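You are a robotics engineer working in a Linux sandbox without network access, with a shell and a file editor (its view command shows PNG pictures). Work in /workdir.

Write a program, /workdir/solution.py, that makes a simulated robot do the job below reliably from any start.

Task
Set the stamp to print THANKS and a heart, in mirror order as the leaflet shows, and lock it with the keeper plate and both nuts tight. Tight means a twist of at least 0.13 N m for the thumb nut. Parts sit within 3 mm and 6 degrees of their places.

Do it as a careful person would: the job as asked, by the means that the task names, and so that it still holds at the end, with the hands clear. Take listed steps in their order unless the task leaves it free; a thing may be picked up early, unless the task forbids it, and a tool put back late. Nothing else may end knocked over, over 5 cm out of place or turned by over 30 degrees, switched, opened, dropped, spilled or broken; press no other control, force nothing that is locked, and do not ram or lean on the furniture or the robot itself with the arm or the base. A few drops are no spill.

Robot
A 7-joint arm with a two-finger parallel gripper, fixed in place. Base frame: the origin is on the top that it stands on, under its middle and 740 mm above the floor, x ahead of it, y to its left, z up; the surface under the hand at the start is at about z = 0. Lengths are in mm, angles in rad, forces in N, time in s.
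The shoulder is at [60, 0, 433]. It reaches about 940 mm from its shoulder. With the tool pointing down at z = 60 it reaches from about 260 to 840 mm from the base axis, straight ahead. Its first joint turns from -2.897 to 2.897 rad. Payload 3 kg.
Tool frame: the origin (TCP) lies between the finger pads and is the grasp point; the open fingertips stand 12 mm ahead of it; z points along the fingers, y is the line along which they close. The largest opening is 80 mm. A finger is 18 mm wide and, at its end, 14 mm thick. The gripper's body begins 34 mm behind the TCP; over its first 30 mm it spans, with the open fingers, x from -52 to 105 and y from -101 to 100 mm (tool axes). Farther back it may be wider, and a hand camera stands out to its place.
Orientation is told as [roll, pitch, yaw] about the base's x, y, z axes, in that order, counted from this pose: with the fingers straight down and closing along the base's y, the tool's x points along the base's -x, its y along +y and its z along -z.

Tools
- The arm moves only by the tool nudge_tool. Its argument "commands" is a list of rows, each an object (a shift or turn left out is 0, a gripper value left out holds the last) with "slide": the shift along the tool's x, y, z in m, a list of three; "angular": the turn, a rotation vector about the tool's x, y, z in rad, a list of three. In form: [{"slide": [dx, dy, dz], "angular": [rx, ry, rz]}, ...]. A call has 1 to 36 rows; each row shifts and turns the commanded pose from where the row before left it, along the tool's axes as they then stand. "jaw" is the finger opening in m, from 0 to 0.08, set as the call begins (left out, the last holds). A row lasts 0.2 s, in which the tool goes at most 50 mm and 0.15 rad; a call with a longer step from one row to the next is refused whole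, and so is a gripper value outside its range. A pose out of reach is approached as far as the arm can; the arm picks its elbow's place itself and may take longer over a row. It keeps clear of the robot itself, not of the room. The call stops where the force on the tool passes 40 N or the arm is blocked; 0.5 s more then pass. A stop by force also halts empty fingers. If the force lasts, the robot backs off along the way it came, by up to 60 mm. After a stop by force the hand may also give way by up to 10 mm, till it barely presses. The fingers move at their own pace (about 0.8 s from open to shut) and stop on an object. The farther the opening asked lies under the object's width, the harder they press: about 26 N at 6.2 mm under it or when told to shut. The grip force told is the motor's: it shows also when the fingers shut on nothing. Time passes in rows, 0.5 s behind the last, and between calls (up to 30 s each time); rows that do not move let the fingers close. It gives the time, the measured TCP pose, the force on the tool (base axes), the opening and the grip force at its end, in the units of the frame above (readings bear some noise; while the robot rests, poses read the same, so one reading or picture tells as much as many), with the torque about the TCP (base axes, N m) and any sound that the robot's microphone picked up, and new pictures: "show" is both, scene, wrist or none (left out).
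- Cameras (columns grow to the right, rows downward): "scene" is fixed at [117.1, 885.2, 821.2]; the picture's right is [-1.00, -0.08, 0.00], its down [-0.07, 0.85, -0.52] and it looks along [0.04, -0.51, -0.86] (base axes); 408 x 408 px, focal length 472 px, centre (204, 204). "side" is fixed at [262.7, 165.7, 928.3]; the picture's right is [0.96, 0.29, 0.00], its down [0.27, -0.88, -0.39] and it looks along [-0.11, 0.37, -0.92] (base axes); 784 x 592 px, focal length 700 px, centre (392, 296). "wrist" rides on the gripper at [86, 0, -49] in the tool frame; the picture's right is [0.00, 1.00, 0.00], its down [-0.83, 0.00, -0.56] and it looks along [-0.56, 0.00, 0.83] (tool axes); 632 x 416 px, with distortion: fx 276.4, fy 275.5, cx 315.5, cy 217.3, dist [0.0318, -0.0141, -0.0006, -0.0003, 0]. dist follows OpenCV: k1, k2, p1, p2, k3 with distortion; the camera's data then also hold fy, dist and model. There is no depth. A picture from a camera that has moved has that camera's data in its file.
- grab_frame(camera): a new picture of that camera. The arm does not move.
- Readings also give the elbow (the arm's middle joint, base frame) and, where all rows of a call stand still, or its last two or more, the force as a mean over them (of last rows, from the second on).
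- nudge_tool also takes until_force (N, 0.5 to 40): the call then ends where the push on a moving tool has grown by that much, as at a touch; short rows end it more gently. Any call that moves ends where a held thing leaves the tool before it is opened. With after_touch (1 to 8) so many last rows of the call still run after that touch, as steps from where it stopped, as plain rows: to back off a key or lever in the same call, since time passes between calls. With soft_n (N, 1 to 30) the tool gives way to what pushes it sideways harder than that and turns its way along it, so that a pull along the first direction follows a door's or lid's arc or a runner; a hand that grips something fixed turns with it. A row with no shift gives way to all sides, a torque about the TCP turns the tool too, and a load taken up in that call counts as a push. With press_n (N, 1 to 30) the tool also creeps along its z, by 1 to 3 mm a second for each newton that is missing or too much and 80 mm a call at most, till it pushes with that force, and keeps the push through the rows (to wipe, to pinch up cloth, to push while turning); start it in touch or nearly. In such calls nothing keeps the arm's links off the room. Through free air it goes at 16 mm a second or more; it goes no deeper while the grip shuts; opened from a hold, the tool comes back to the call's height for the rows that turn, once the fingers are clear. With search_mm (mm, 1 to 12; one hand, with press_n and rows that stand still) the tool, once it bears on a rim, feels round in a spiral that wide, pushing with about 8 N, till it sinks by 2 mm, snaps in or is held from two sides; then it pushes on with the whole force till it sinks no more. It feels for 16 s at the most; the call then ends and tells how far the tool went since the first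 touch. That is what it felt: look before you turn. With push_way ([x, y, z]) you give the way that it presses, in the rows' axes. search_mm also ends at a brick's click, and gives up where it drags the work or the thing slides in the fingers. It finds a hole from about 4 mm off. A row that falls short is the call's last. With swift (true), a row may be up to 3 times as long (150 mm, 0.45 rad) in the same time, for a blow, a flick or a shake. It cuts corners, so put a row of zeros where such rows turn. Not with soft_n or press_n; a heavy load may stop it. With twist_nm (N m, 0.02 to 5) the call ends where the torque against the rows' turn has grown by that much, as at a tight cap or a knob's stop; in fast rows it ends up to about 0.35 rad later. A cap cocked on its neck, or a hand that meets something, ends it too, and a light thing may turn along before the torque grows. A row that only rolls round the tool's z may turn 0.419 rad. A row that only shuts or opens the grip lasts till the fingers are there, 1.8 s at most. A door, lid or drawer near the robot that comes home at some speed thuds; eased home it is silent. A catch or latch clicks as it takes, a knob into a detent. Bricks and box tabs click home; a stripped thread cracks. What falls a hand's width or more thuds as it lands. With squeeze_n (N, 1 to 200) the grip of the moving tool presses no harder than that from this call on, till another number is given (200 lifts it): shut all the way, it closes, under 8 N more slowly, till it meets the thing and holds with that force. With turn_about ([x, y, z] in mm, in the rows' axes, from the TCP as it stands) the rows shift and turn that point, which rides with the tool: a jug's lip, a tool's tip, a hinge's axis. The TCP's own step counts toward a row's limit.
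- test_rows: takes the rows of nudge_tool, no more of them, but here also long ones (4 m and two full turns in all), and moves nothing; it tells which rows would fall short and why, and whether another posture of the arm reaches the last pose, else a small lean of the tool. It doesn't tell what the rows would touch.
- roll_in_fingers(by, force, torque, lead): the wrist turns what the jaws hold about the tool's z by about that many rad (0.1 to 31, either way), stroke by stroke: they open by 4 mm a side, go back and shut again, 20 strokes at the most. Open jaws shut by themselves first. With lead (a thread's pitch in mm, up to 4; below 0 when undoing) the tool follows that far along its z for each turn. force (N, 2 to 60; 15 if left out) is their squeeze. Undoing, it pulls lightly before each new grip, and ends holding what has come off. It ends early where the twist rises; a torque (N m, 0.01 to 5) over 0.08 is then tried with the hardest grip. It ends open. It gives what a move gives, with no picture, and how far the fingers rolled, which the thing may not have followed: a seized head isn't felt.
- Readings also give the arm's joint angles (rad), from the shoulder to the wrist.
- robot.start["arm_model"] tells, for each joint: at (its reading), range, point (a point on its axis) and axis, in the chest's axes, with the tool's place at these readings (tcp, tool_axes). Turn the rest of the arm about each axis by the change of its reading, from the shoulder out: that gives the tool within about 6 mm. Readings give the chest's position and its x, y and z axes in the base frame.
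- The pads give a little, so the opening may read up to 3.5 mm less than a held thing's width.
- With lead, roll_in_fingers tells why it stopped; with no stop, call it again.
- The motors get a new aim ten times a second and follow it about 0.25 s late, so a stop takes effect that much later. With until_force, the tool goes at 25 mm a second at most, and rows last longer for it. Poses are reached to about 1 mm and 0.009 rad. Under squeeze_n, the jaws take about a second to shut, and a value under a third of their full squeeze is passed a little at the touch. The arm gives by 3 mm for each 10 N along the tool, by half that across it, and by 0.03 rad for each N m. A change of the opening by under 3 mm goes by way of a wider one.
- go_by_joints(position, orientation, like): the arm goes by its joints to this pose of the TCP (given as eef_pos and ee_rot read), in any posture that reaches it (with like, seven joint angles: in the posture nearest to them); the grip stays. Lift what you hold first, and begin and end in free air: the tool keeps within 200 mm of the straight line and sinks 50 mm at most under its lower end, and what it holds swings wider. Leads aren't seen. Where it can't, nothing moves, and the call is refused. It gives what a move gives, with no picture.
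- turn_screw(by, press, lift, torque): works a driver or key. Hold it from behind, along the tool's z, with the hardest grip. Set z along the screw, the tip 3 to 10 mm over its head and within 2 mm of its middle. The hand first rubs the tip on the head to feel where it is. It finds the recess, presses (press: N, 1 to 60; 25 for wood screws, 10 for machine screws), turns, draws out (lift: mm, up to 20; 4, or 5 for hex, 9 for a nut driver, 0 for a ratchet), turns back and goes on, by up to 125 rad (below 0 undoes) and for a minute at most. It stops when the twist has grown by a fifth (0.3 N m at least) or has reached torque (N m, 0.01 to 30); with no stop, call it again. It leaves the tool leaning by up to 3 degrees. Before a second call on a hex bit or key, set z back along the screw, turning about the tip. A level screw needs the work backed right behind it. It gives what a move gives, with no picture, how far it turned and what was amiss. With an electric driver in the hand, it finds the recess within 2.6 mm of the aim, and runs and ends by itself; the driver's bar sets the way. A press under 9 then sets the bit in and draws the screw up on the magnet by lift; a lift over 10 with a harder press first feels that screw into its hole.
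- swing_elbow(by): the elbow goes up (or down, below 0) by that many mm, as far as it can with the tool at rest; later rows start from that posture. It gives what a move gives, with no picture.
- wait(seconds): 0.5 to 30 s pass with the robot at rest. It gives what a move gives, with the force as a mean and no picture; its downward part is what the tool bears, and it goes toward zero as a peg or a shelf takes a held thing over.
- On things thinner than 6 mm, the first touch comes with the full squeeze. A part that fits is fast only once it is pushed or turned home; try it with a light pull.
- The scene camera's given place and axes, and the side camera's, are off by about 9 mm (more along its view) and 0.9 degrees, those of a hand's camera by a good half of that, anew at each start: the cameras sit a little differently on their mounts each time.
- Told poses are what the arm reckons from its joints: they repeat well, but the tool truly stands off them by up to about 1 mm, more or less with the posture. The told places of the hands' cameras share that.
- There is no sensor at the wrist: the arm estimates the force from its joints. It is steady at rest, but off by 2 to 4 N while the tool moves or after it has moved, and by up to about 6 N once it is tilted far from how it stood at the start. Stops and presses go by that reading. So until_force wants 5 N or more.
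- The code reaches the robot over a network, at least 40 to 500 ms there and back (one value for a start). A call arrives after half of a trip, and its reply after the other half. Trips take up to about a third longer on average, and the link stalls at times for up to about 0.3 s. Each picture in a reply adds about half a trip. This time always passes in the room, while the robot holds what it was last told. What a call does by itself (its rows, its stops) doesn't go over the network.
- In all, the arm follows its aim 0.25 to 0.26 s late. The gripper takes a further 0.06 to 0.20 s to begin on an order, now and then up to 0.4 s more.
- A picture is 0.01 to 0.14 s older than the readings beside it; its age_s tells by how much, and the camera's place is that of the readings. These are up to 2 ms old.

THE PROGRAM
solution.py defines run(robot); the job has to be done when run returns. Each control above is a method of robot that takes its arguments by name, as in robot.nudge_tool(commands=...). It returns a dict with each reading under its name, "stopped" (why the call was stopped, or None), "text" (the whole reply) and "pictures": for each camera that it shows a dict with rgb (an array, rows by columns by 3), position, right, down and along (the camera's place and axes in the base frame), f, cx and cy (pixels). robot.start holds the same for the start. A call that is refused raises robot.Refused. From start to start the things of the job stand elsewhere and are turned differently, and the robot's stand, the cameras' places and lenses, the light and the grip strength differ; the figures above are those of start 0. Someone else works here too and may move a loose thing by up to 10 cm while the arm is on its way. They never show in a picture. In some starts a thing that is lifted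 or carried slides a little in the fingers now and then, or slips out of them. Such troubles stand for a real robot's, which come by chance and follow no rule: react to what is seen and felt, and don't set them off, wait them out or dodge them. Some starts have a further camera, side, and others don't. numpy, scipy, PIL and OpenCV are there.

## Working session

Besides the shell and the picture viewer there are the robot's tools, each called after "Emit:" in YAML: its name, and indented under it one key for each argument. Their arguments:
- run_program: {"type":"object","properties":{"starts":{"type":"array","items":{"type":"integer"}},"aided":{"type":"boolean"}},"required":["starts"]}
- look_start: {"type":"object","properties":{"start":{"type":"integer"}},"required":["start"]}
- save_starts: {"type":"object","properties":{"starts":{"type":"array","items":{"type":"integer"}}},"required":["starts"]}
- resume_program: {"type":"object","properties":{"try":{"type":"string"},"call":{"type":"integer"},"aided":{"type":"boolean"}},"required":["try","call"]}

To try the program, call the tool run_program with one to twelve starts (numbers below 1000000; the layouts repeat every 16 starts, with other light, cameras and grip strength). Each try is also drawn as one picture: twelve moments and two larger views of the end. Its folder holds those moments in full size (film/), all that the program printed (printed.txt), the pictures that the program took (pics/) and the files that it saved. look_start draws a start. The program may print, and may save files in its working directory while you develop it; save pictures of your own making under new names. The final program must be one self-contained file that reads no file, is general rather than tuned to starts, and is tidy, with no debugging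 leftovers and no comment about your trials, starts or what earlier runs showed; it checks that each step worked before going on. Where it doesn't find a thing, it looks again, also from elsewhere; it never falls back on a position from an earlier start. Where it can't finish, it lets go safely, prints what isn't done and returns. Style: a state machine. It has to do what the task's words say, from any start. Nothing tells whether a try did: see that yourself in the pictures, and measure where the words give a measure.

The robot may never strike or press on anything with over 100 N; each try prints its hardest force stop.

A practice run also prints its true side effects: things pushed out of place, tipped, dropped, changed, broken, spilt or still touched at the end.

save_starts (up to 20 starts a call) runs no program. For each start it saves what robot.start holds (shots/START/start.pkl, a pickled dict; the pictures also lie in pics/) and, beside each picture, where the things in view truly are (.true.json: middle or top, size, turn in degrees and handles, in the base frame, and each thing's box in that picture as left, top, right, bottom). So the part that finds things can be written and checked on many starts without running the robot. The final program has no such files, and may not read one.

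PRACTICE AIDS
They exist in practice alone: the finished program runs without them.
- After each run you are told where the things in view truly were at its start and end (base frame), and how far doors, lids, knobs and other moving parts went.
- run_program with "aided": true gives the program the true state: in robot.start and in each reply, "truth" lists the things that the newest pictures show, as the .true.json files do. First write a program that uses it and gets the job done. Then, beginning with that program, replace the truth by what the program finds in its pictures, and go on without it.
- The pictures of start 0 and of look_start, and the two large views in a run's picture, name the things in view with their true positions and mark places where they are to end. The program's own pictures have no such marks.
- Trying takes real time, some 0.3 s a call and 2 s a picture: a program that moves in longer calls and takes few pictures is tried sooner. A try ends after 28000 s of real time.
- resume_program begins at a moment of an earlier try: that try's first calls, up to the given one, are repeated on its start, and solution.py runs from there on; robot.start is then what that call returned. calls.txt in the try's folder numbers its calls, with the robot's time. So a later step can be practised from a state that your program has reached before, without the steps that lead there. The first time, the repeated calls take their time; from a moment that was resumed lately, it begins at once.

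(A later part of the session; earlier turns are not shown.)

```bash
cd /workdir; sed -n 1,480p dev/src/p4.py
```

```text
# ---------------------------------------------------------------------------------------------
# Grips and viewpoints
# ---------------------------------------------------------------------------------------------

PITCH_RANGE = (-0.42, 0.75)            # of the tool, with its fingertips at the table
PAD = np.array([(x, 0, z) for x in np.arange(-8.5, 9) for z in np.arange(-11.5, 12)])   # 1 mm cells

# Choices for a grip, each with its cost: the height of the fingertips over the part's underside,
# their offset from its middle (across and along their closing), how much wider than the part they
# open, and their roll and yaw against it.
SQUARE = {(0, 0): 0}
ROLLED = {(roll, 0): 12 * abs(roll) for roll in (0, 0.15, -0.15, 0.3, -0.3)}
ASKEW = {(roll, yaw): 12 * abs(roll) + 7 * abs(yaw) for roll in (0, 0.3, -0.3) for yaw in (0, 0.3, -0.3, 0.55, -0.55)}
GRIP_CHOICES = {
    'block': ({9: 0, 16: 1.6, 2: 1}, {(-2, 0): 0, (3, 0): 0.2, (-7, 0): 1, (7, 0): 1}, {18: 0, 9: 1.1}, ASKEW),
    'nut': ({3: 0, 6: 1.5, 10: 1.5}, {(0, 0): 0}, {17: 0, 8: 1.1}, SQUARE),
    'plate': ({0.8: 0, 2.3: 1}, {(x, y): abs(x) / 10 for x in (0, 15, -15, 35, -35) for y in (0, 16.9, -16.9)},
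              {14: 0, 8: 1}, ROLLED),
}
HOVER = 50.0                           # from this far back the hand takes its last look at a part


@dataclass(eq=False)
class Grip:
    pose: np.ndarray                   # of the part, or one that is equal to it
    hold: np.ndarray                   # the tool's pose in the part's frame, once it is gripped
    skew: tuple                        # roll and yaw by which the fingers come askew to that
    width: float                       # what the shut fingers read
    opening: float
    direct: bool                       # the part can go to its place in this grip
    cost: float

    @property
    def stance(self):
        return stance_of(self.pose @ self.hold) + (0, 0, 0, self.skew[0], 0, self.skew[1])


def pinch(shape, hold, axis):
    """How wide a part is between pads that close along one of its axes, and the area they press."""
    pad = apply(hold, PAD)
    for corners in sorted(shape.pinches, key=lambda c: (c[0, axis] - c[1, axis], c[0, 2] - c[1, 2])):
        outside = np.delete(np.maximum(corners[0] - pad, pad - corners[1]), axis, 1).max(1)
        if outside.min() < 2 and abs(corners[:, axis].mean() - hold[axis, 3]) < 4:
            return np.ptp(corners[:, axis]), (outside < 0).sum()
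    return 0, 0


def righting(held):
    """The tool's pitch that brings a held part nearest to upright, and the tilt that is left."""
    pitch = np.clip(np.arctan2(held[0, 2], -held[2, 2]), *PITCH_RANGE)
    return pitch, tilt_of(pose_of([0, 0, 0, 0, pitch, 0]) @ held)


def grips_for(part, pitches):
    """The grips on a part, however it lies, with the fingers closing about level."""
    heights, offsets, gaps, skews = GRIP_CHOICES.get(part.name, GRIP_CHOICES['block'])
    extent = np.ptp(np.vstack(part.shape.pinches), axis=0)
    for pose, axis, side, pitch in itertools.product(equal_poses(part), range(3), (1, -1), pitches):
        closing = pose[:3, axis]
        if abs(closing[2]) > 0.5 or extent[axis] > 60:
            continue
        level = np.cross(closing, Z) / norm(closing[:2])
        up = np.cross(level, closing)
        tool = np.eye(4)
        tool[:3, :3] = np.c_[-side * level, side * closing, -up] @ rigid(turn=pitch * Y)[:3, :3]
        underside = np.abs(up @ pose[:3, :3]) @ np.minimum(part.shape.boxes[0][1] - part.shape.boxes[0][0], 30) / 2
        fingertips = 12 * np.cos(pitch) + 9 * abs(np.sin(pitch))
        tilt = righting(inv(tool) @ pose)[1]
        for height, offset in itertools.product(heights, offsets):
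            tool[:3, 3] = part.middle + np.dot(offset, (level, closing)) + (height + fingertips - underside) * up
            hold = inv(pose) @ tool
            width, area = pinch(part.shape, hold, axis)
            if area < 45:
                continue
            direct = axis == 1 and not pitch and tilt_of(pose) < (0.25 if part.name == 'plate' else 0.12) \
                and (offset == (-2, 0) and height > 8 if part.name in GLYPHS else not offset[1])
            passed = extent[axis] - 3 if part.name in GLYPHS and pose[2, 2] < 0.95 else width
            cost = heights[height] + offsets[offset] + 3 * abs(pitch) + 4 * abs(closing[2]) + 14 * tilt + 150 / area
            for gap, skew in itertools.product(gaps, skews):
                opening = passed + gap + 15 * max(map(abs, skew))
                plain = direct and not any(skew)
                yield Grip(pose, hold, skew, width, opening, plain, cost + gaps[gap] + skews[skew] + 8 * (not plain))


def stood_up(pose, level):
    """A leaning pose, set upright at a level."""
    axis = np.cross(pose[:3, 2], Z)
    turned = rigid(turn=axis * tilt_of(pose) / (norm(axis) + 1e-9)) @ pose
    return upright(*pose[:2, 3], level, yaw_of(turned))


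def settled(thing, table):
    """A measured pose with the noise taken out: level if nearly so, and on the table if near it.
    A nut looks alike from both sides and all round; it is taken as upward, with its y level."""
    pose = thing.pose
    if thing.name == 'nut':
        pose = pose @ NUT_OVER if pose[2, 2] < 0 else pose
        pose = pose @ rigid(turn=np.arctan2(pose[2, 1], pose[2, 0]) * Z)
    if tilt_of(pose) < (0.03 if thing.name == 'plate' else 0.1):
        pose = stood_up(pose, pose[2, 3])
    height = Thing(thing.name, pose).corners[:, 2].min() - table
    return rigid(-height * (height < 2.5) * Z) @ pose


def viewpoints(camera, point, away, pitches):
    """Stances from which the hand camera has the point just above the middle of its picture."""
    for pitch, turn in itertools.product(pitches, np.linspace(*YAW_RANGE, 15)[1:-1]):
        stance = np.array([0, 0, 0, 0, pitch, azimuth(point) + turn])
        stance[:3] = point - apply(pose_of(stance) @ camera.mount, away * np.array([0, -0.08, 1]))
        yield stance


# ---------------------------------------------------------------------------------------------
# The job
# ---------------------------------------------------------------------------------------------

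BLOCK_PITCH = 18.1
ENTRY_GAP = 2.5                        # a block goes in this far from its neighbour, then slides up
SNUG = 1.2                             # and is pressed on by this much
AIMS = ((0, 0), (0, 0), (0, 0.85), (0, -0.85), (-0.85, 0), (0.85, 0))    # of attempts to set a part
NUT_START = 25.1                       # height of a nut's underside where it meets the thread
NUT_SEAT = FRAME_TOP + PLATE_THICK
NUT_HOLD = 15.0                        # height of the TCP over a gripped nut's underside
NUT_OPENING = 29.0
THREAD_PITCH = 1.0
TIGHT = 0.13                           # N m
TWIST_STEP = 0.1
LIGHT_GRIP, TWIST_GRIP, FULL_GRIP = 10, 30, 200    # N
PATIENCE = 160                         # states that one step of the leaflet may take
CLOSE_VIEW = 270.0                     # a camera this near tells glyphs and edges for sure
SURE = 0.65                            # support of a model that fits what is there
LEAFLET_MARGIN = 14.0                  # once the camera is calibrated
LEAST_SLACK = -22.0                    # where nothing else will do, the hand feels its way this close


class State(Enum):
    SURVEY = auto()
    CALIBRATE = auto()
    CHOOSE = auto()
    APPROACH = auto()
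    SEARCH = auto()
    EXAMINE = auto()
    FIND_PLATE = auto()
    GRIP = auto()
    PUT_ASIDE = auto()
    SET_BLOCK = auto()
    SET_PLATE = auto()
    SET_NUT = auto()
    RUN_DOWN = auto()
    TIGHTEN = auto()
    INSPECT = auto()
    RECOVER = auto()
    GIVE_UP = auto()
    END = auto()


class Job:
    """Each state is the method of its name, and returns the next state."""

    def __init__(self, robot):
        self.robot, self.arm, self.room = robot, Arm(robot), Room()
        self.camera = self.arm.camera
        self.pairs = []                # stereo pairs of the survey
        self.frame = self.plate = self.rest = None
        self.bare = None               # a grid, and each cell's distance from clutter
        self.loose = []                # blocks and nuts that lie about
        self.lumps = []                # things that could be a part that has tumbled
        self.built = {}                # glyph, 'plate' or a stud's x: the part's pose in the frame
        self.twists = {}               # for each tight nut, the twist measured on it
        self.wanted = self.stud = self.part = self.plan = None
        self.held = None               # the pose, in the tool frame, of the part in the fingers
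        self.spot = None               # a point to examine, and from how far
        self.trouble = ''              # the latest setback
        self.begin_step()

    def begin_step(self):
        self.effort = self.attempts = 0
        self.last_seen = None          # where the wanted part was
        self.searched = []             # spots examined since then
        self.there_before = [thing.place for thing in self.loose + self.lumps]
        self.failed_grips = []
        self.out_of_reach = []         # stances at the part's place that the arm found no way to
        self.heights = []              # of the nut in hand, before each stroke
        self.bites = []                # twists measured on it
        return State.CHOOSE

    def run(self, state=State.SURVEY):
        while state is not State.END:
            dbg('STATE', state.name, self.wanted, self.arm.reply['clock'])
            self.effort += 1
            try:
                following = getattr(self, state.name.lower())()
            except (Setback, self.robot.Refused) as trouble:
                print(f'{state.name} ({self.wanted}): {trouble}')
                dbg('SETBACK', trouble)
                self.effort, self.trouble = self.effort + 4, str(trouble)
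                following = State.END if state is State.GIVE_UP else State.RECOVER
            state = State.GIVE_UP if self.effort > PATIENCE and following is not State.END else following

    # -- what is where ------------------------------------------------------------------------

    def built_things(self):
        return [Thing(key if key in SHAPES else 'nut', self.frame.pose @ pose) for key, pose in self.built.items()]

    def fixtures(self):
        """The frame, the plate's rest, and the plate while it lies about."""
        away = 'plate' in self.built or (self.wanted == 'plate' and self.held is not None)
        return [self.frame, self.rest] + [self.plate] * (not away)

    def obstacles(self, but=None):
        things = self.fixtures() + self.built_things() + self.loose + self.lumps
        return solids_of(thing for thing in things if thing is not but)

    def on_frame(self, thing):
        return distance(np.r_[thing.place[:2], FRAME_TOP / 2][None], self.frame.solids)[0] < 0

    def strays(self):
        """Parts that lie on the open frame without being built in, in the order to take them off."""
        axis = apply(self.frame.pose, np.linspace((-POCKET_END, 0, 20), (POCKET_END, 0, 20), 17))
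        parts = sorted((t for t in self.loose if t.measured), key=lambda t: t.middle @ self.frame.pose[:3, 0])
        return [t for t in [self.plate, *parts] if 'plate' not in self.built and distance(axis, t.solids).min() < 20]

    def warm_solids(self):
        return solids_of(t for t in [self.rest, *self.built_things(), *self.loose] if t.name != 'plate')

    def load_solids(self, view):
        return [] if self.held is None else Thing(self.part.name, view.tool @ self.held).solids

    def measure(self, view, thing, found=()):
        """Fits a loose part to a close view, among the things found in it; returns the support."""
        level = tilt_of(thing.pose) < 1e-3
        beside = [t for t in found if t.name != 'lump' and 16 < apart(t.middle, thing.middle) < 40]
        others = solids_of(t for t in self.fixtures() + self.built_things() + beside if t is not thing) \
            + self.load_solids(view)
        trials = [(thing, LEVEL, 4)] if level else [(thing, NEARBY, 4), (thing, 3 * np.array(NEARBY), 9)]
        if level and thing.name in GLYPHS and self.on_frame(thing):
            sight = view.eye - thing.place - BLOCK_TOP * Z
            for rise in self.frame.place[2] + np.array([POCKET_FLOOR, FRAME_TOP]) - thing.place[2]:
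                trials.append((Thing(thing.name, rigid(sight * rise / sight[2]) @ thing.pose), LEVEL, 4))
        seen = max((fit([view], guess, leeway, others, reach) for guess, leeway, reach in trials),
                   key=lambda seen: seen.support)
        dbg('   measure', thing.name, seen.pose[:3, 3], np.degrees(yaw_of(seen.pose)), np.degrees(tilt_of(seen.pose)), seen.support)
        thing.measured = seen.support > SURE and not lacks_glyph(view, thing.name, seen.pose, others)
        if thing.measured:
            thing.pose = stood_up(seen.pose, seen.pose[2, 3]) if level else seen.pose
            thing.seen_from = norm(view.eye - thing.place)
        return seen.support * thing.measured

    def merge(self, view, grid, screens, known, found):
        """Joins things found in a view to those known, keeping of each the better sighting.
        Returns all of them, and those that this view has measured."""
        support = {thing: 0 for thing in found}
        for thing in found:
            stands_clear = not hidden(thing.place[None] + Z, view.eye, solids_of(self.fixtures()))[0]
            if thing.name != 'lump' and thing.seen_from < CLOSE_VIEW and (stands_clear or self.on_frame(thing)):
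                support[thing] = self.measure(view, thing, found)
        kept = []
        for old in known:
            away = norm(view.eye - old.place)
            twins = [new for new in found if apart(new.middle, old.middle) < 17]
            around = old.middle + box_points(slab(11, 11, 0, 10), 99)
            if away < CLOSE_VIEW and view.sees(around, screens).all() and grid.covers(old.place, 25):
                best = max((support[new] for new in twins), default=0)
                support[old] = self.measure(view, old, found) if old.measured else 0
                keep = support[old] > best + 0.02
            else:
                keep = all((old.measured or old.seen_from < away) and not new.measured for new in twins)
            if keep:
                kept.append(old)
                found = [new for new in found if new not in twins]
        return kept + found, [thing for thing in kept + found if support.get(thing)]

    def note(self, view):
        """Updates the loose parts and the lumps from a view. Returns the parts that it measured."""
        screens = self.room.screens + grown(solids_of(self.built_things()), 2) + self.load_solids(view)
        grid, level = Grid(view.ground(600), min(view.eye[2], 420), 1), self.room.table
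        found = find_blocks(view, grid, level, screens) + find_nuts(view, grid, level, screens)
        higher = find_blocks(view, Grid(self.frame.place, 125, 1), level + POCKET_FLOOR, screens)
        found = [*itertools.filterfalse(self.on_frame, found), *filter(self.on_frame, higher)]
        found = [thing for thing in found if thing.name not in self.built and grid.covers(thing.place, 18)]
        self.loose, measured = self.merge(view, grid, screens, self.loose, found)
        self.loose = [thing for thing in self.loose if thing.measured or thing.seen_from > 0.8 * CLOSE_VIEW]
        screens = self.room.screens + self.load_solids(view)
        lumps = find_lumps(view, grid, level, screens + grown(self.warm_solids(), 4))
        lumps, _ = self.merge(view, grid, screens, self.lumps, lumps)
        self.lumps = [lump for lump in lumps if all(apart(lump.middle, t.middle) > 17 for t in self.loose)]
        dbg('   lumps', [t.place[:2].round().astype(int).tolist() for t in self.lumps])
        return measured

    def refit_frame(self, view):
        """Corrects the frame's pose from a view; false if it isn't where it was."""
        covers = self.room.screens + self.obstacles(but=self.frame) + self.load_solids(view)
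        seen = fit([view], self.frame, (1.5, 1.5, 0.05, 1e-4, 1e-4, 0.02), covers, reach=5)
        dbg('   refit frame', twist_of(inv(self.frame.pose) @ seen.pose) * (1, 1, 1, 57, 57, 57), seen.support)
        if seen.support > 0.42:
            self.frame.pose = stood_up(seen.pose, self.room.table)
        return seen.support > 0.42

    def locate_frame(self, unlike=()):
        """Looks across the whole frame, wherever near its last place it now stands."""
        across = self.arm.stance[5] + wrap(2 * (yaw_of(self.frame.pose) - self.arm.stance[5]) + np.pi) / 2
        for away in (220, 330):
            view = self.look_at(self.frame.place, away, across, unlike=unlike) or self.arm.look()
            if self.refit_frame(view):
                return view
            yaws = yaw_of(self.frame.pose) + np.arange(-np.pi / 2, np.pi / 2, 0.035)
            score, pose = find_outline(view, 'frame', self.room.table, self.frame.place, 130, self.room.screens, yaws)
            before, self.frame.pose = self.frame.pose, pose
            if score > 0.4 and self.refit_frame(view):
                return view
            self.frame.pose = before
        raise Setback('the frame is not where it was')

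    def place_of(self, key):
        """Where a part belongs, as a pose in the frame."""
        if key == 'plate':
            return rigid(FRAME_TOP * Z)
        if key not in GLYPHS:
            return rigid((self.stud, 0, NUT_START) if key == 'nut' else (key, 0, NUT_SEAT))
        x = POCKET_END - BLOCK_LONG / 2 - 0.1 - BLOCK_PITCH * GLYPHS.index(key)
        if key == GLYPHS[-1] and GLYPHS[-2] in self.built:
            x = (self.built[GLYPHS[-2]][0, 3] - BLOCK_LONG / 2 - POCKET_END) / 2
        return rigid((x, 0, POCKET_FLOOR))

    def misplaced(self, view, keys):
        """Measures built parts in a view; returns the keys of those that are not in their places."""
        things, wrong = dict(zip(self.built, self.built_things())), []
        for key in keys:
            thing = things[key]
            others = solids_of(t for t in things.values() if t is not thing) + self.frame.solids[1:]
            leeway = (1.5, 1, 0.05, 1e-3, 1e-3, 0.03) if key in GLYPHS else (1.5, 1.5, 2, 0.03, 0.03, 0.02)
            seen = fit([view], thing, leeway, others + self.room.screens)
            there = seen.support > 0.55 and not lacks_glyph(view, key, seen.pose, others + self.room.screens)
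            local = inv(self.frame.pose) @ seen.pose
            off = Thing(thing.name, local).corners - Thing(thing.name, self.place_of(key)).corners
            dbg('   built', key, twist_of(local) * (1, 1, 1, 57, 57, 57), norm(off, axis=1).max(), seen.support)
            in_the_way = key == GLYPHS[-2] and GLYPHS[-1] not in self.built and off[:, 0].mean() < -1.3
            if there:
                self.built[key] = stood_up(local, self.place_of(key)[2, 3])
            if not there or norm(off, axis=1).max() > 3.4 or in_the_way:
                wrong.append(key)
        return wrong

    def verify(self, view):
        """The built parts that are not in their places, in this view and in one from elsewhere."""
        wrong = self.misplaced(view, self.built) if self.refit_frame(view) else list(self.built)
        return self.misplaced(self.locate_frame([view]), wrong) if wrong else []

    def check_work(self, view):
        """Whether all that is built is in place. If a part is not, it and those that came after
        it count as lying about again."""
        wrong, things = self.verify(view), dict(zip(self.built, self.built_things()))
        for key in itertools.dropwhile(lambda key: key not in wrong, things):
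            del self.built[key]
            if key in GLYPHS:
                self.loose.append(replace(things[key], scores={key: 1}, measured=True))
        return not wrong

    def lose(self, place):
        """Notes that the wanted part is not where it should be, and was last at this place."""
        self.last_seen, self.searched = np.r_[place[:2], self.room.table + 12], []

    # -- getting about ------------------------------------------------------------------------

    def front(self, opening=None, spacing=30):
        """Points on the fingers and on their load, in the tool frame."""
        points = [finger_points(opening or self.arm.opening, spacing)]
        if self.held is not None:
            points += [apply(self.held, box_points(corners, spacing)) for corners in self.part.shape.boxes]
        return np.vstack(points)

    def way_to(self, goal, onward=(), opening=None):
        """A way to the goal that is free and that the arm can follow, and then onward; or None."""
        front = self.front(opening)
        floor = min(0, *(self.room.slack(stance, front) for stance in (goal, *onward)))
        for way in itertools.islice(self.room.ways(self.arm.stance, goal, front), 8 * (floor >= LEAST_SLACK)):
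            if self.arm.can_follow([*way, *onward], self.room, floor):
                return way
        return None

    def first_way(self, options, goals):
        """The first option that the arm has a way for, and that way; `goals` gives an option's
        arguments for `way_to`. Finding none, the arm unwinds and tries them once more."""
        for again, some in enumerate(itertools.tee(options)):
            if again and not self.unwind():
                break
            for option in some:
                way = self.way_to(*goals(option))
                if way is not None:
                    return option, way
        return None, None

    def lift(self):
        """Draws the hand back, and up over what lies on the table, as far as it will go."""
        back = backed(self.arm.aim, 20)
        way = [self.arm.aim, back, self.room.lifted(back, self.front())]
        return self.arm.nudge(spread(way, CARRYING, 1), rests=1)

    def unwind(self):
        if self.room.lifted(self.arm.stance, self.front())[2] > self.arm.stance[2]:
            self.lift()
        unwound = self.arm.unwind(self.room, self.front())
        dbg('   unwind', unwound, self.arm.joints, self.arm.stance)
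        return unwound

    def follow(self, way, look=False, **options):
        """Moves along a way; warily, if it begins or ends near a leaflet or a wall."""
        if min(self.room.gap(apply(pose_of(end), HAND), 0) for end in (self.arm.aim, way[-1])) < -4:
            options['until_force'] = 12
        return self.arm.move(way, BRISK if self.held is None else CARRYING, look, **options)

    def go(self, goal, look=False, **options):
        _, way = self.first_way([goal], lambda stance: [stance])
        if way is None:
            raise Setback('no free way')
        return self.follow(way, look, **options)

    def look_at(self, point, away, yaw=None, pitches=(0.15, 0.45, -0.15), unlike=()):
        """A view of a point from the free stance whose yaw is nearest to the one given, and from
        elsewhere than the views `unlike`; or None."""
        front, options = self.front(), []
        for stance in viewpoints(self.camera, point, away, pitches):
            stance = self.room.lifted(stance, front)
            eye = (pose_of(stance) @ self.camera.mount)[:3, 3]
            slack = self.room.slack(stance, front)
            if slack > 0 and not hidden(point[None] + 10 * Z, eye, self.room.screens)[0]:
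                turn = stance[5] - self.arm.stance[5] if yaw is None else wrap(stance[5] - yaw)
                alike = sum(max(130 - norm(eye - view.eye), 0) for view in unlike)
                options.append((abs(turn) + 2 * abs(stance[4] - pitches[0]) - min(slack - 4, 0) + alike / 20, stance))
        _, way = self.first_way(sorted(options, key=lambda option: option[0])[:10], lambda option: option[1:])
        return way and self.follow(way, look=True)

    def draw_back(self, by, look=False):
        return self.follow([backed(self.arm.aim, by)], look)

    # -- states: finding out how things stand -------------------------------------------------

    def survey(self):
        """Looks over the table from above the leaflets, until frame, plate and a leaflet are found."""
        self.arm.move([np.r_[self.arm.aim[:2], 400, self.arm.aim[3:]]], jaw=0.004)
        scene = self.robot.start['pictures']['scene']
        middle = scene['position'] - scene['along'] * scene['position'][2] / scene['along'][2]
        bearing, radius, best, done = azimuth(middle), 430.0, {}, []
        for count, offset in enumerate((0, 0, -0.5, 0.5, -1.0, 1.0, -1.5, 1.5, -2.0, 2.0)):
            station = np.clip(bearing + offset, -2.3, 1.85)
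            if count >= 4 and len(best) == 2 and self.room.leaflets:
                break
            if all(abs(station - other) > 0.22 for other in done):
                done.append(station)
                self.pairs.append(self.stereo_pair(station, radius + 4 * (self.effort % 11)))
            if count >= 3:
                self.room.leaflets = find_leaflets(self.pairs)
                best = self.find_frame_and_plate()
            elif not count:
                score, pose = find_outline(self.pairs[-1][0], 'plate', REST_TOP, self.pairs[-1][0].ground(600), 340)
                if score > 0.6:
                    bearing = azimuth(pose[:3, 3]) + 0.1
                    radius = np.clip(norm((pose[:3, 3] - SHOULDER)[:2]), 430, 500)
        if len(best) < 2:
            raise Setback('frame and plate were not both found')
        self.frame, self.plate = best['frame'], best['plate']
        dbg('   found', self.frame.place, self.plate.place, [(p[:2, 3].round(), round(np.degrees(yaw_of(p))), round(l), round(r)) for p, l, r in self.room.leaflets])
        return State.CALIBRATE

    def stereo_pair(self, bearing, radius):
        def stance(bearing, radius):
            return np.r_[SHOULDER[:2] + radius * heading(bearing)[:2], 400, 0, 0.3, bearing]

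        arc = [stance(b, radius) for b in np.linspace(azimuth(self.arm.aim), bearing, 5)[1:]]
        way = [s + (self.arm.aim - stance(azimuth(self.arm.aim), radius)) * share
               for s, share in zip(arc, (0.75, 0.5, 0.25, 0))]
        return self.arm.move(way, look=True), self.arm.move([stance(bearing, radius + 60)], look=True)

    def find_frame_and_plate(self):
        """Each view gives its best match for each; the match that most views share counts."""
        found = {}
        for name, z in (('plate', REST_TOP), ('frame', 0)):
            screens = grown(self.room.solids, 10) + grown(solids_of(found.values()), 3)
            matches = [find_outline(view, name, z, view.ground(600), 340, screens)
                       for pair in self.pairs for view in pair]
```

```bash
cd /workdir; sed -n 480,1073p dev/src/p4.py | head -320
```

```text
                       for pair in self.pairs for view in pair]
            votes = [sum(score ** 2 for score, other in matches if apart(other[:3, 3], pose[:3, 3]) < 28)
                     for _, pose in matches]
            best = np.argmax(np.add(votes, [score for score, _ in matches]))
            dbg('   outline', name, np.array([s for s, _ in matches]), np.array(votes), matches[best][1][:3, 3])
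            if votes[best] > 0.6:
                found[name] = Thing(name, matches[best][1])
        return found

    def calibrate(self):
        """Views the frame from all sides to learn how the camera sits, then maps the table."""
        far = [view for pair in self.pairs for view in pair]
        turns = [yaw_of(self.frame.pose) + quarter * np.pi / 2 for quarter in range(4)]
        turns.sort(key=lambda yaw: stance_of(upright(*self.frame.place, yaw) @ rigid(turn=np.pi * Y))[5])
        near = [self.look_at(self.frame.place, 200, yaw, pitches) or self.arm.look()
                for yaw, pitches in zip(turns, itertools.cycle([(0, 0.3), (0.4, 0.15)]))]
        for _ in range(2):
            self.room.table, agreeing = calibrate(self.camera, far + near, [self.frame, self.plate], self.room.screens)
        dbg('   mount', self.camera.mount[:3, 3], self.room.table, agreeing, self.frame.place, np.degrees(yaw_of(self.frame.pose)))
        if agreeing < 4:
            raise Setback('the views of the frame do not agree')
        self.camera.mount_error, self.room.margin = 1.0, LEAFLET_MARGIN
        self.room.leaflets = find_leaflets(self.pairs) or self.room.leaflets
        dbg('   leaflets', [apply(p, [(l, 0, 0), (r, 0, 0)])[:, :2].round().ravel() for p, l, r in self.room.leaflets])
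        if self.room.leaflets:
            pose, *_ = min(self.room.leaflets, key=lambda l: distance(self.frame.place[None], [leaflet_solid(*l)])[0])
            if np.cos(yaw_of(pose) - yaw_of(self.frame.pose)) < 0:
                self.frame.pose = self.frame.pose @ FLIP
        self.rest = Thing('rest', self.plate.pose @ rigid(-REST_TOP * Z))
        self.map_table(far)
        for view in far + near:
            self.note(view)
        dbg('   loose', [(t.name, t.place[:2].round().tolist(), bool(t.measured)) for t in self.loose])
        return self.begin_step()

    def map_table(self, views):
        patches = [view.flatten(Grid(self.frame.place, 200, 4), 0, self.room.screens) for view in views]
        self.camera.table_colour += np.median(np.vstack([colours[seen] for colours, seen in patches]), 0)
        grid = Grid(self.frame.place, 700, 4)
        seen, bare = np.sum([bare_table(view, grid, self.room.screens) for view in views], 0)
        bare = cv2.morphologyEx(((bare > 0) & (2 * bare >= seen)).astype(np.uint8), cv2.MORPH_OPEN, np.ones((3, 3)))
        regions = cv2.connectedComponents(bare)[1]
        around = apply(self.frame.pose, rectangle(160, 70, 0, 10)[0])
        table = np.isin(regions, grid.read(regions, around)) & (bare > 0)
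        self.bare = grid, grid.step * cv2.distanceTransform(table.astype(np.uint8), cv2.DIST_L2, 5)
        if table.sum() > 1000:
            self.room.outline = np.insert(ConvexHull(grid.place(*np.nonzero(table))).equations, 2, 0, axis=1)

    def steps_left(self):
        return [key for key in (*GLYPHS, 'plate') if key not in self.built] \
            + [stud for stud in (STUD_X, -STUD_X) if stud not in self.twists]

    def choose(self):
        """Takes up the next step of the leaflet that is not done, or first what lies in its way."""
        if self.trouble and self.built and 'plate' not in self.built:
            self.trouble = ''
            self.check_work(self.locate_frame())
        if not self.steps_left():
            return State.INSPECT
        step = self.steps_left()[0]
        first = next((thing.name for thing in self.strays()), step)
        self.wanted, self.stud = (first, None) if step in SHAPES else ('nut', step)
        return State.RUN_DOWN if step in self.built else State.APPROACH

    def is_due(self, name):
        return name == 'nut' and 'plate' in self.built or name == self.steps_left()[0]

    def is_new(self, thing):
        return all(apart(thing.place, place) > 25 for place in self.there_before)

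    def suspects(self):
        """Things that could be the wanted part in some odd pose."""
        return self.lumps + [thing for thing in self.loose
                             if not thing.measured or (thing.name != self.wanted and self.is_new(thing))]

    def search(self):
        """Picks the next spot to look at for the wanted part: where it was, things that are not
        made out yet, and then the whole table."""
        centre = self.frame.place if self.last_seen is None else self.last_seen
        spots = [(0, centre, 245)] * (self.last_seen is not None)
        for thing in self.suspects() * (self.wanted != 'plate'):
            unlikely = self.last_seen is not None and not self.is_new(thing)
            odds = 300 * (1 - thing.scores.get(self.wanted, 0.6)) + 900 * unlikely
            spots.append((odds + norm(thing.place - centre) / 2, thing.middle, 180))
        grid, room = self.bare
        for point in Grid(centre, 520, 260).points(self.room.table):
            if grid.read(room, point + Grid((0, 0), 90, 30).points(0)).max() > 20:
                spots.append((450 + norm(point - centre) / 2, point, 400))
        for _, point, away in sorted(spots, key=lambda spot: spot[0]):
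            if not any(norm(point - old) < 22 and away == old_away for old, old_away in self.searched):
                self.spot = point, away
                return State.EXAMINE
        return State.GIVE_UP

    def add_view(self, views, point, away):
        """Adds a view of a point from a new side; false if the hand gets nowhere to see it."""
        view = self.look_at(point, away, unlike=views) or self.look_at(point, away + 70, unlike=views)
        views += [view] * (view is not None)
        return view is not None

    def examine(self):
        """Looks at a spot; if a lump lies there, from three sides, to see if it is the wanted part."""
        (point, away), self.spot = self.spot, None
        self.searched.append((point, away))
        views, lumpy = [], False
        while len(views) < 3 and (not views or lumpy or self.failed_grips) and self.add_view(views, point, away):
            if self.wanted == 'plate':
                self.plate.measured = False
                return State.FIND_PLATE
            self.note(views[-1])
            if away > 200:
                return State.APPROACH
            near = [thing.middle for thing in self.suspects() if apart(thing.place, point) < 32]
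            lumpy = bool(near) or len(self.failed_grips) > (0 if lumpy else 1)
            point = min(near, key=lambda middle: norm(middle - point), default=point)
        if lumpy:
            self.searched.append((point, away))
            self.make_out(views, point)
        return State.APPROACH

    def make_out(self, views, point):
        """Tries whether the lump at a point is the wanted part, in any pose."""
        self.loose = [thing for thing in self.loose if apart(thing.middle, point) > 17]
        others = solids_of(t for t in self.fixtures() + self.built_things() if t.name in ('frame', 'plate'))
        seen, match = find_pose(views, self.wanted, point, self.warm_solids(), others + self.room.screens)
        part = Thing(self.wanted, seen.pose, {self.wanted: match}, norm(views[0].eye - point), measured=True)
        height = part.middle[2] - self.room.table
        dbg('   pose', part.middle, np.degrees(tilt_of(part.pose)), height, match, seen.support)
        if min(match, seen.support) > 0.5 and match + seen.support > 1.3 and 2 < height < 45:
            part.pose = settled(part, self.room.table)
            self.loose.append(part)
            self.lumps = [lump for lump in self.lumps if apart(lump.middle, part.middle) > 25]

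    def find_plate(self):
        """Looks for the plate's outline in the present view, then measures it from three sides,
        for it may lie at any height and lean on something."""
        view, screens = self.arm.look(), self.room.screens
        matches = [find_outline(view, 'plate', self.room.table + level, view.ground(500), 220, screens)
                   for level in (REST_TOP, 0, BLOCK_TOP)]
        score, pose = max(matches, key=lambda match: match[0])
        views = []
        while score > 0.45 and len(views) < 3 and self.add_view(views, pose[:3, 3], 230):
            pass
        if views:
            leans = [rigid(turn=(roll, pitch, 0)) for roll in (0, 0.3, -0.3) for pitch in (0, 0.1, -0.1)]
            seen = max((fit(views, Thing('plate', pose @ lean), FREE, screens, reach=12)
                        for _, pose in matches for lean in leans), key=lambda seen: seen.support)
            dbg('   plate?', score, twist_of(seen.pose), np.degrees(tilt_of(seen.pose)), seen.support)
            if seen.support > 0.55:
                self.plate.pose, self.plate.measured = settled(Thing('plate', seen.pose), self.room.table), True
                return self.begin_step() if self.plate_is_set(views[-1]) else State.APPROACH
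        return State.SEARCH

    def plate_is_set(self, view):
        """Counts the plate as built if a view shows it in its place, over all the blocks."""
        if not self.is_due('plate') or norm(self.plate.place - self.frame.place) > 25:
            return False
        self.built['plate'] = self.place_of('plate')
        return self.check_work(view)

    # -- states: picking up -------------------------------------------------------------------

    def stances_at_place(self, name, held):
        """The stances that bring a part, held in this way, to its place; the handiest first."""
        turns = {'nut': np.arange(12) * np.pi / 6, 'plate': (0, np.pi)}.get(name, (0,))
        options = []
        for turn in turns:
            stance = stance_of(self.frame.pose @ self.place_of(name) @ upright(0, 0, 0, turn) @ inv(held))
            slack = self.room.slack(stance, self.front(35))
            if slack > LEAST_SLACK / 2 and all(abs(stance[5] - old[5]) > 0.2 for old in self.out_of_reach):
                swing = abs(stance[5] - self.arm.stance[5]) + 0.7 * abs(stance[5] - azimuth(stance) - 0.8)
                options.append((swing - min(slack, 0), stance))
        return [stance for _, stance in sorted(options, key=lambda option: option[0])]

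    def clearance(self, stance, points, but=None):
        """How near points of the hand come to things on the table, on their last bit of way down."""
        points = np.vstack([apply(pose_of(backed(stance, by)), points) for by in (0, 14)])
        points = points[points[:, 2] < self.room.table + 60]
        return distance(points, self.obstacles(but)).min()

    def has_room(self, grip, part, margin):
        """Whether the open hand gets down round a part, and then shuts on no other part."""
        hand = np.vstack([finger_points(grip.opening, 5), HAND])
        shut = apply(pose_of(grip.stance), finger_points(grip.width - 3.6, 5))
        others = solids_of(thing for thing in self.built_things() + self.loose if thing is not part)
        return min(self.clearance(grip.stance, hand, part), distance(shut, others).min()) > margin

    def grip_options(self, part, only_direct=False):
        """The grips that have room, best first; last of all those that use up the safety margin."""
        options, tight = [], []
        for grip in grips_for(part, (0,) if only_direct else (0, 0.25, -0.25, -0.12, 0.5, *PITCH_RANGE)):
            if grip.direct or not only_direct:
                stance = grip.stance
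                failures = sum(norm((stance - old) * (1, 1, 1, 40, 40, 40)) < 11 for old in self.failed_grips)
                scraping = stance[2] - self.room.table < 13.5
                turn = abs(stance[5] - self.arm.stance[5])
                options.append((grip.cost + 6 * failures + 2 * scraping + 0.3 * turn, grip, stance))
        for cost, grip, stance in sorted(options, key=lambda option: option[0]):
            fingers = finger_points(grip.opening, 30)
            slack = self.room.slack(stance, fingers)
            if slack < LEAST_SLACK or (grip.direct and not self.stances_at_place(part.name, inv(grip.hold))):
                continue
            slack = min(slack, self.room.slack(backed(stance, HOVER), fingers))
            if slack < 0:
                tight.append((cost - slack, grip))
            elif self.has_room(grip, part, 1.5):
                yield grip
        for _, grip in sorted(tight, key=lambda option: option[0]) * (not only_direct):
            if self.has_room(grip, part, 1.5):
                yield grip

    def candidate(self):
        """The loose part that is most likely the wanted one. A lost nut is looked for at once."""
        if self.wanted == 'plate':
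            return self.plate if self.plate.measured or self.last_seen is None else None
        named = [thing for thing in self.loose if thing.name == self.wanted]
        if self.stud == STUD_X and self.searched and len(named) < 2:
            return None
        near = apply(self.frame.pose, self.place_of(self.wanted)[:3, 3]) if self.last_seen is None else self.last_seen
        return min(named, key=lambda t: norm(t.place - near) / 300 - t.scores[t.name] - t.measured, default=None)

    def orient(self, part):
        """The faces of a nut look alike; which is its top follows from how it was last let go."""
        last = self.part or part
        if part.name == 'nut' == last.name and apart(part.middle, last.middle) < 60 \
                and part.pose[:3, 2] @ last.pose[:3, 2] < 0:
            part.pose = part.pose @ NUT_OVER

    def approach(self):
        """Hovers over the wanted part, ready to grip, and looks whether it is still there."""
        part = self.candidate()
        if part is None:
            return State.SEARCH
        self.orient(part)
        self.last_seen = part.middle
        grip, way = self.first_way(
            itertools.islice(self.grip_options(part), 40),
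            lambda grip: (backed(grip.stance, HOVER), [grip.stance], max(grip.opening, self.arm.opening)))
        if way is None:
            self.spot = part.middle, 180
            raise Setback('no grip has room')
        dbg('   grip', grip.stance, grip.direct, grip.width, grip.opening, grip.cost, len(way), self.room.slack(grip.stance, self.front()))
        self.failed_grips.append(grip.stance)
        view = self.follow(way, look=True, jaw=grip.opening / 1000)
        self.failed_grips.pop()
        if part is self.plate:
            if not self.measure(view, part):
                return State.SEARCH
        else:
            measured = self.note(view)
            if part in self.loose and part not in measured:
                if self.measure(view, part):
                    measured.append(part)
                else:
                    self.loose.remove(part)
            named = [thing for thing in measured if thing.name == self.wanted]
            if not named and any(apart(lump.middle, part.middle) < 25 for lump in self.lumps):
                self.failed_grips.append(grip.stance)
                self.spot = part.middle, 180
                return State.EXAMINE
            if not named:
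                return State.APPROACH
            part = min(named, key=lambda thing: norm(thing.middle - self.last_seen))
            self.orient(part)
        for pose in equal_poses(part):
            moved, now = twist_of(inv(grip.pose) @ pose), replace(grip, pose=pose)
            if norm(moved[:3]) < 10 and norm(moved[3:]) < 0.2 and self.has_room(now, part, 0.8) \
                    and self.room.slack(now.stance, self.front()) > min(self.room.slack(grip.stance, self.front()), 0) - 4:
                part.pose, self.part, self.plan = pose, part, now
                return State.GRIP
        return State.APPROACH

    def grip(self):
        """Goes down round the part, shuts the fingers and checks that it is between them."""
        grip, part, stance = self.plan, self.part, self.plan.stance
        self.failed_grips.append(stance)
        self.spot, part.measured = (part.middle, 180), False
        if part in self.loose:
            self.loose.remove(part)
        self.arm.settle(backed(stance, 26), 1.0)
        if self.arm.feel(26 * pose_of(stance)[:3, 2], 7) and norm((self.arm.stance - stance)[:3]) > 2.5:
            raise Setback('the fingers met something on the way down')
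        self.arm.settle(stance, 0.8)
        self.arm.jaws(0, squeeze_n=FULL_GRIP)
        dbg('   shut', self.arm.stance - stance, self.arm.opening, self.arm.reply['grip_force'])
        if abs(self.arm.opening - grip.width) > (10 if any(grip.skew) else 1.6):
            raise Setback(f'the fingers shut to {self.arm.opening} mm')
        self.failed_grips, self.spot, self.attempts = [], None, 0
        self.held = inv(grip.hold)
        self.held[[0, 2], 3] += (inv(self.arm.pose) @ pose_of(stance))[[0, 2], 3]
        if not grip.direct or not self.is_due(part.name) or set(self.strays()) - {part}:
            return State.PUT_ASIDE
        return {'plate': State.SET_PLATE, 'nut': State.SET_NUT}.get(part.name, State.SET_BLOCK)

    def check_load(self, view):
        """Measures how the part sits in the fingers, where it may have slid or tipped."""
        pivot = np.array([0, 0, 5.0])
        shifts = sorted(itertools.product((0, -3, 3, -6, 6), (0, 3, -3, 6, 9, 12), (0, -0.15, 0.15, -0.35, 0.35)),
                        key=lambda shift: norm(np.array(shift) * (1, 0.6, 20)))
        best = None
        for dx, dz, tip in shifts:
            guess = view.tool @ rigid(pivot + (dx, 0, dz), tip * Y) @ rigid(-pivot) @ self.held
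            seen = fit([view], Thing(self.part.name, guess), (3, 0.3, 3, 0.005, 0.1, 0.005), reach=5)
            best = seen if best is None or seen.support > best.support else best
            if best.support > 0.72:
                break
        dbg('   load', twist_of(inv(view.tool @ self.held) @ best.pose) * (1, 1, 1, 57, 57, 57), best.support, self.arm.opening)
        if best.support < 0.55 or self.arm.opening < 4:
            raise Setback('the part is not in the fingers as it was')
        sight = (view.eye - best.pose[:3, 3]) / norm(view.eye - best.pose[:3, 3])
        nearer = (best.pose - view.tool @ self.held)[:3, 3] @ sight
        self.held = inv(view.tool) @ rigid(-nearer * sight * (abs(nearer) < 1.5)) @ best.pose
        slid = twist_of(self.plan.hold @ self.held)
        if norm(slid[:3]) > 7 or norm(slid[3:]) > 0.17:
            raise Setback('the part has slid too far in the fingers')

    def release(self, opening):
        self.arm.jaws(opening)
        self.part.pose, self.held = self.arm.pose @ self.held, None
```

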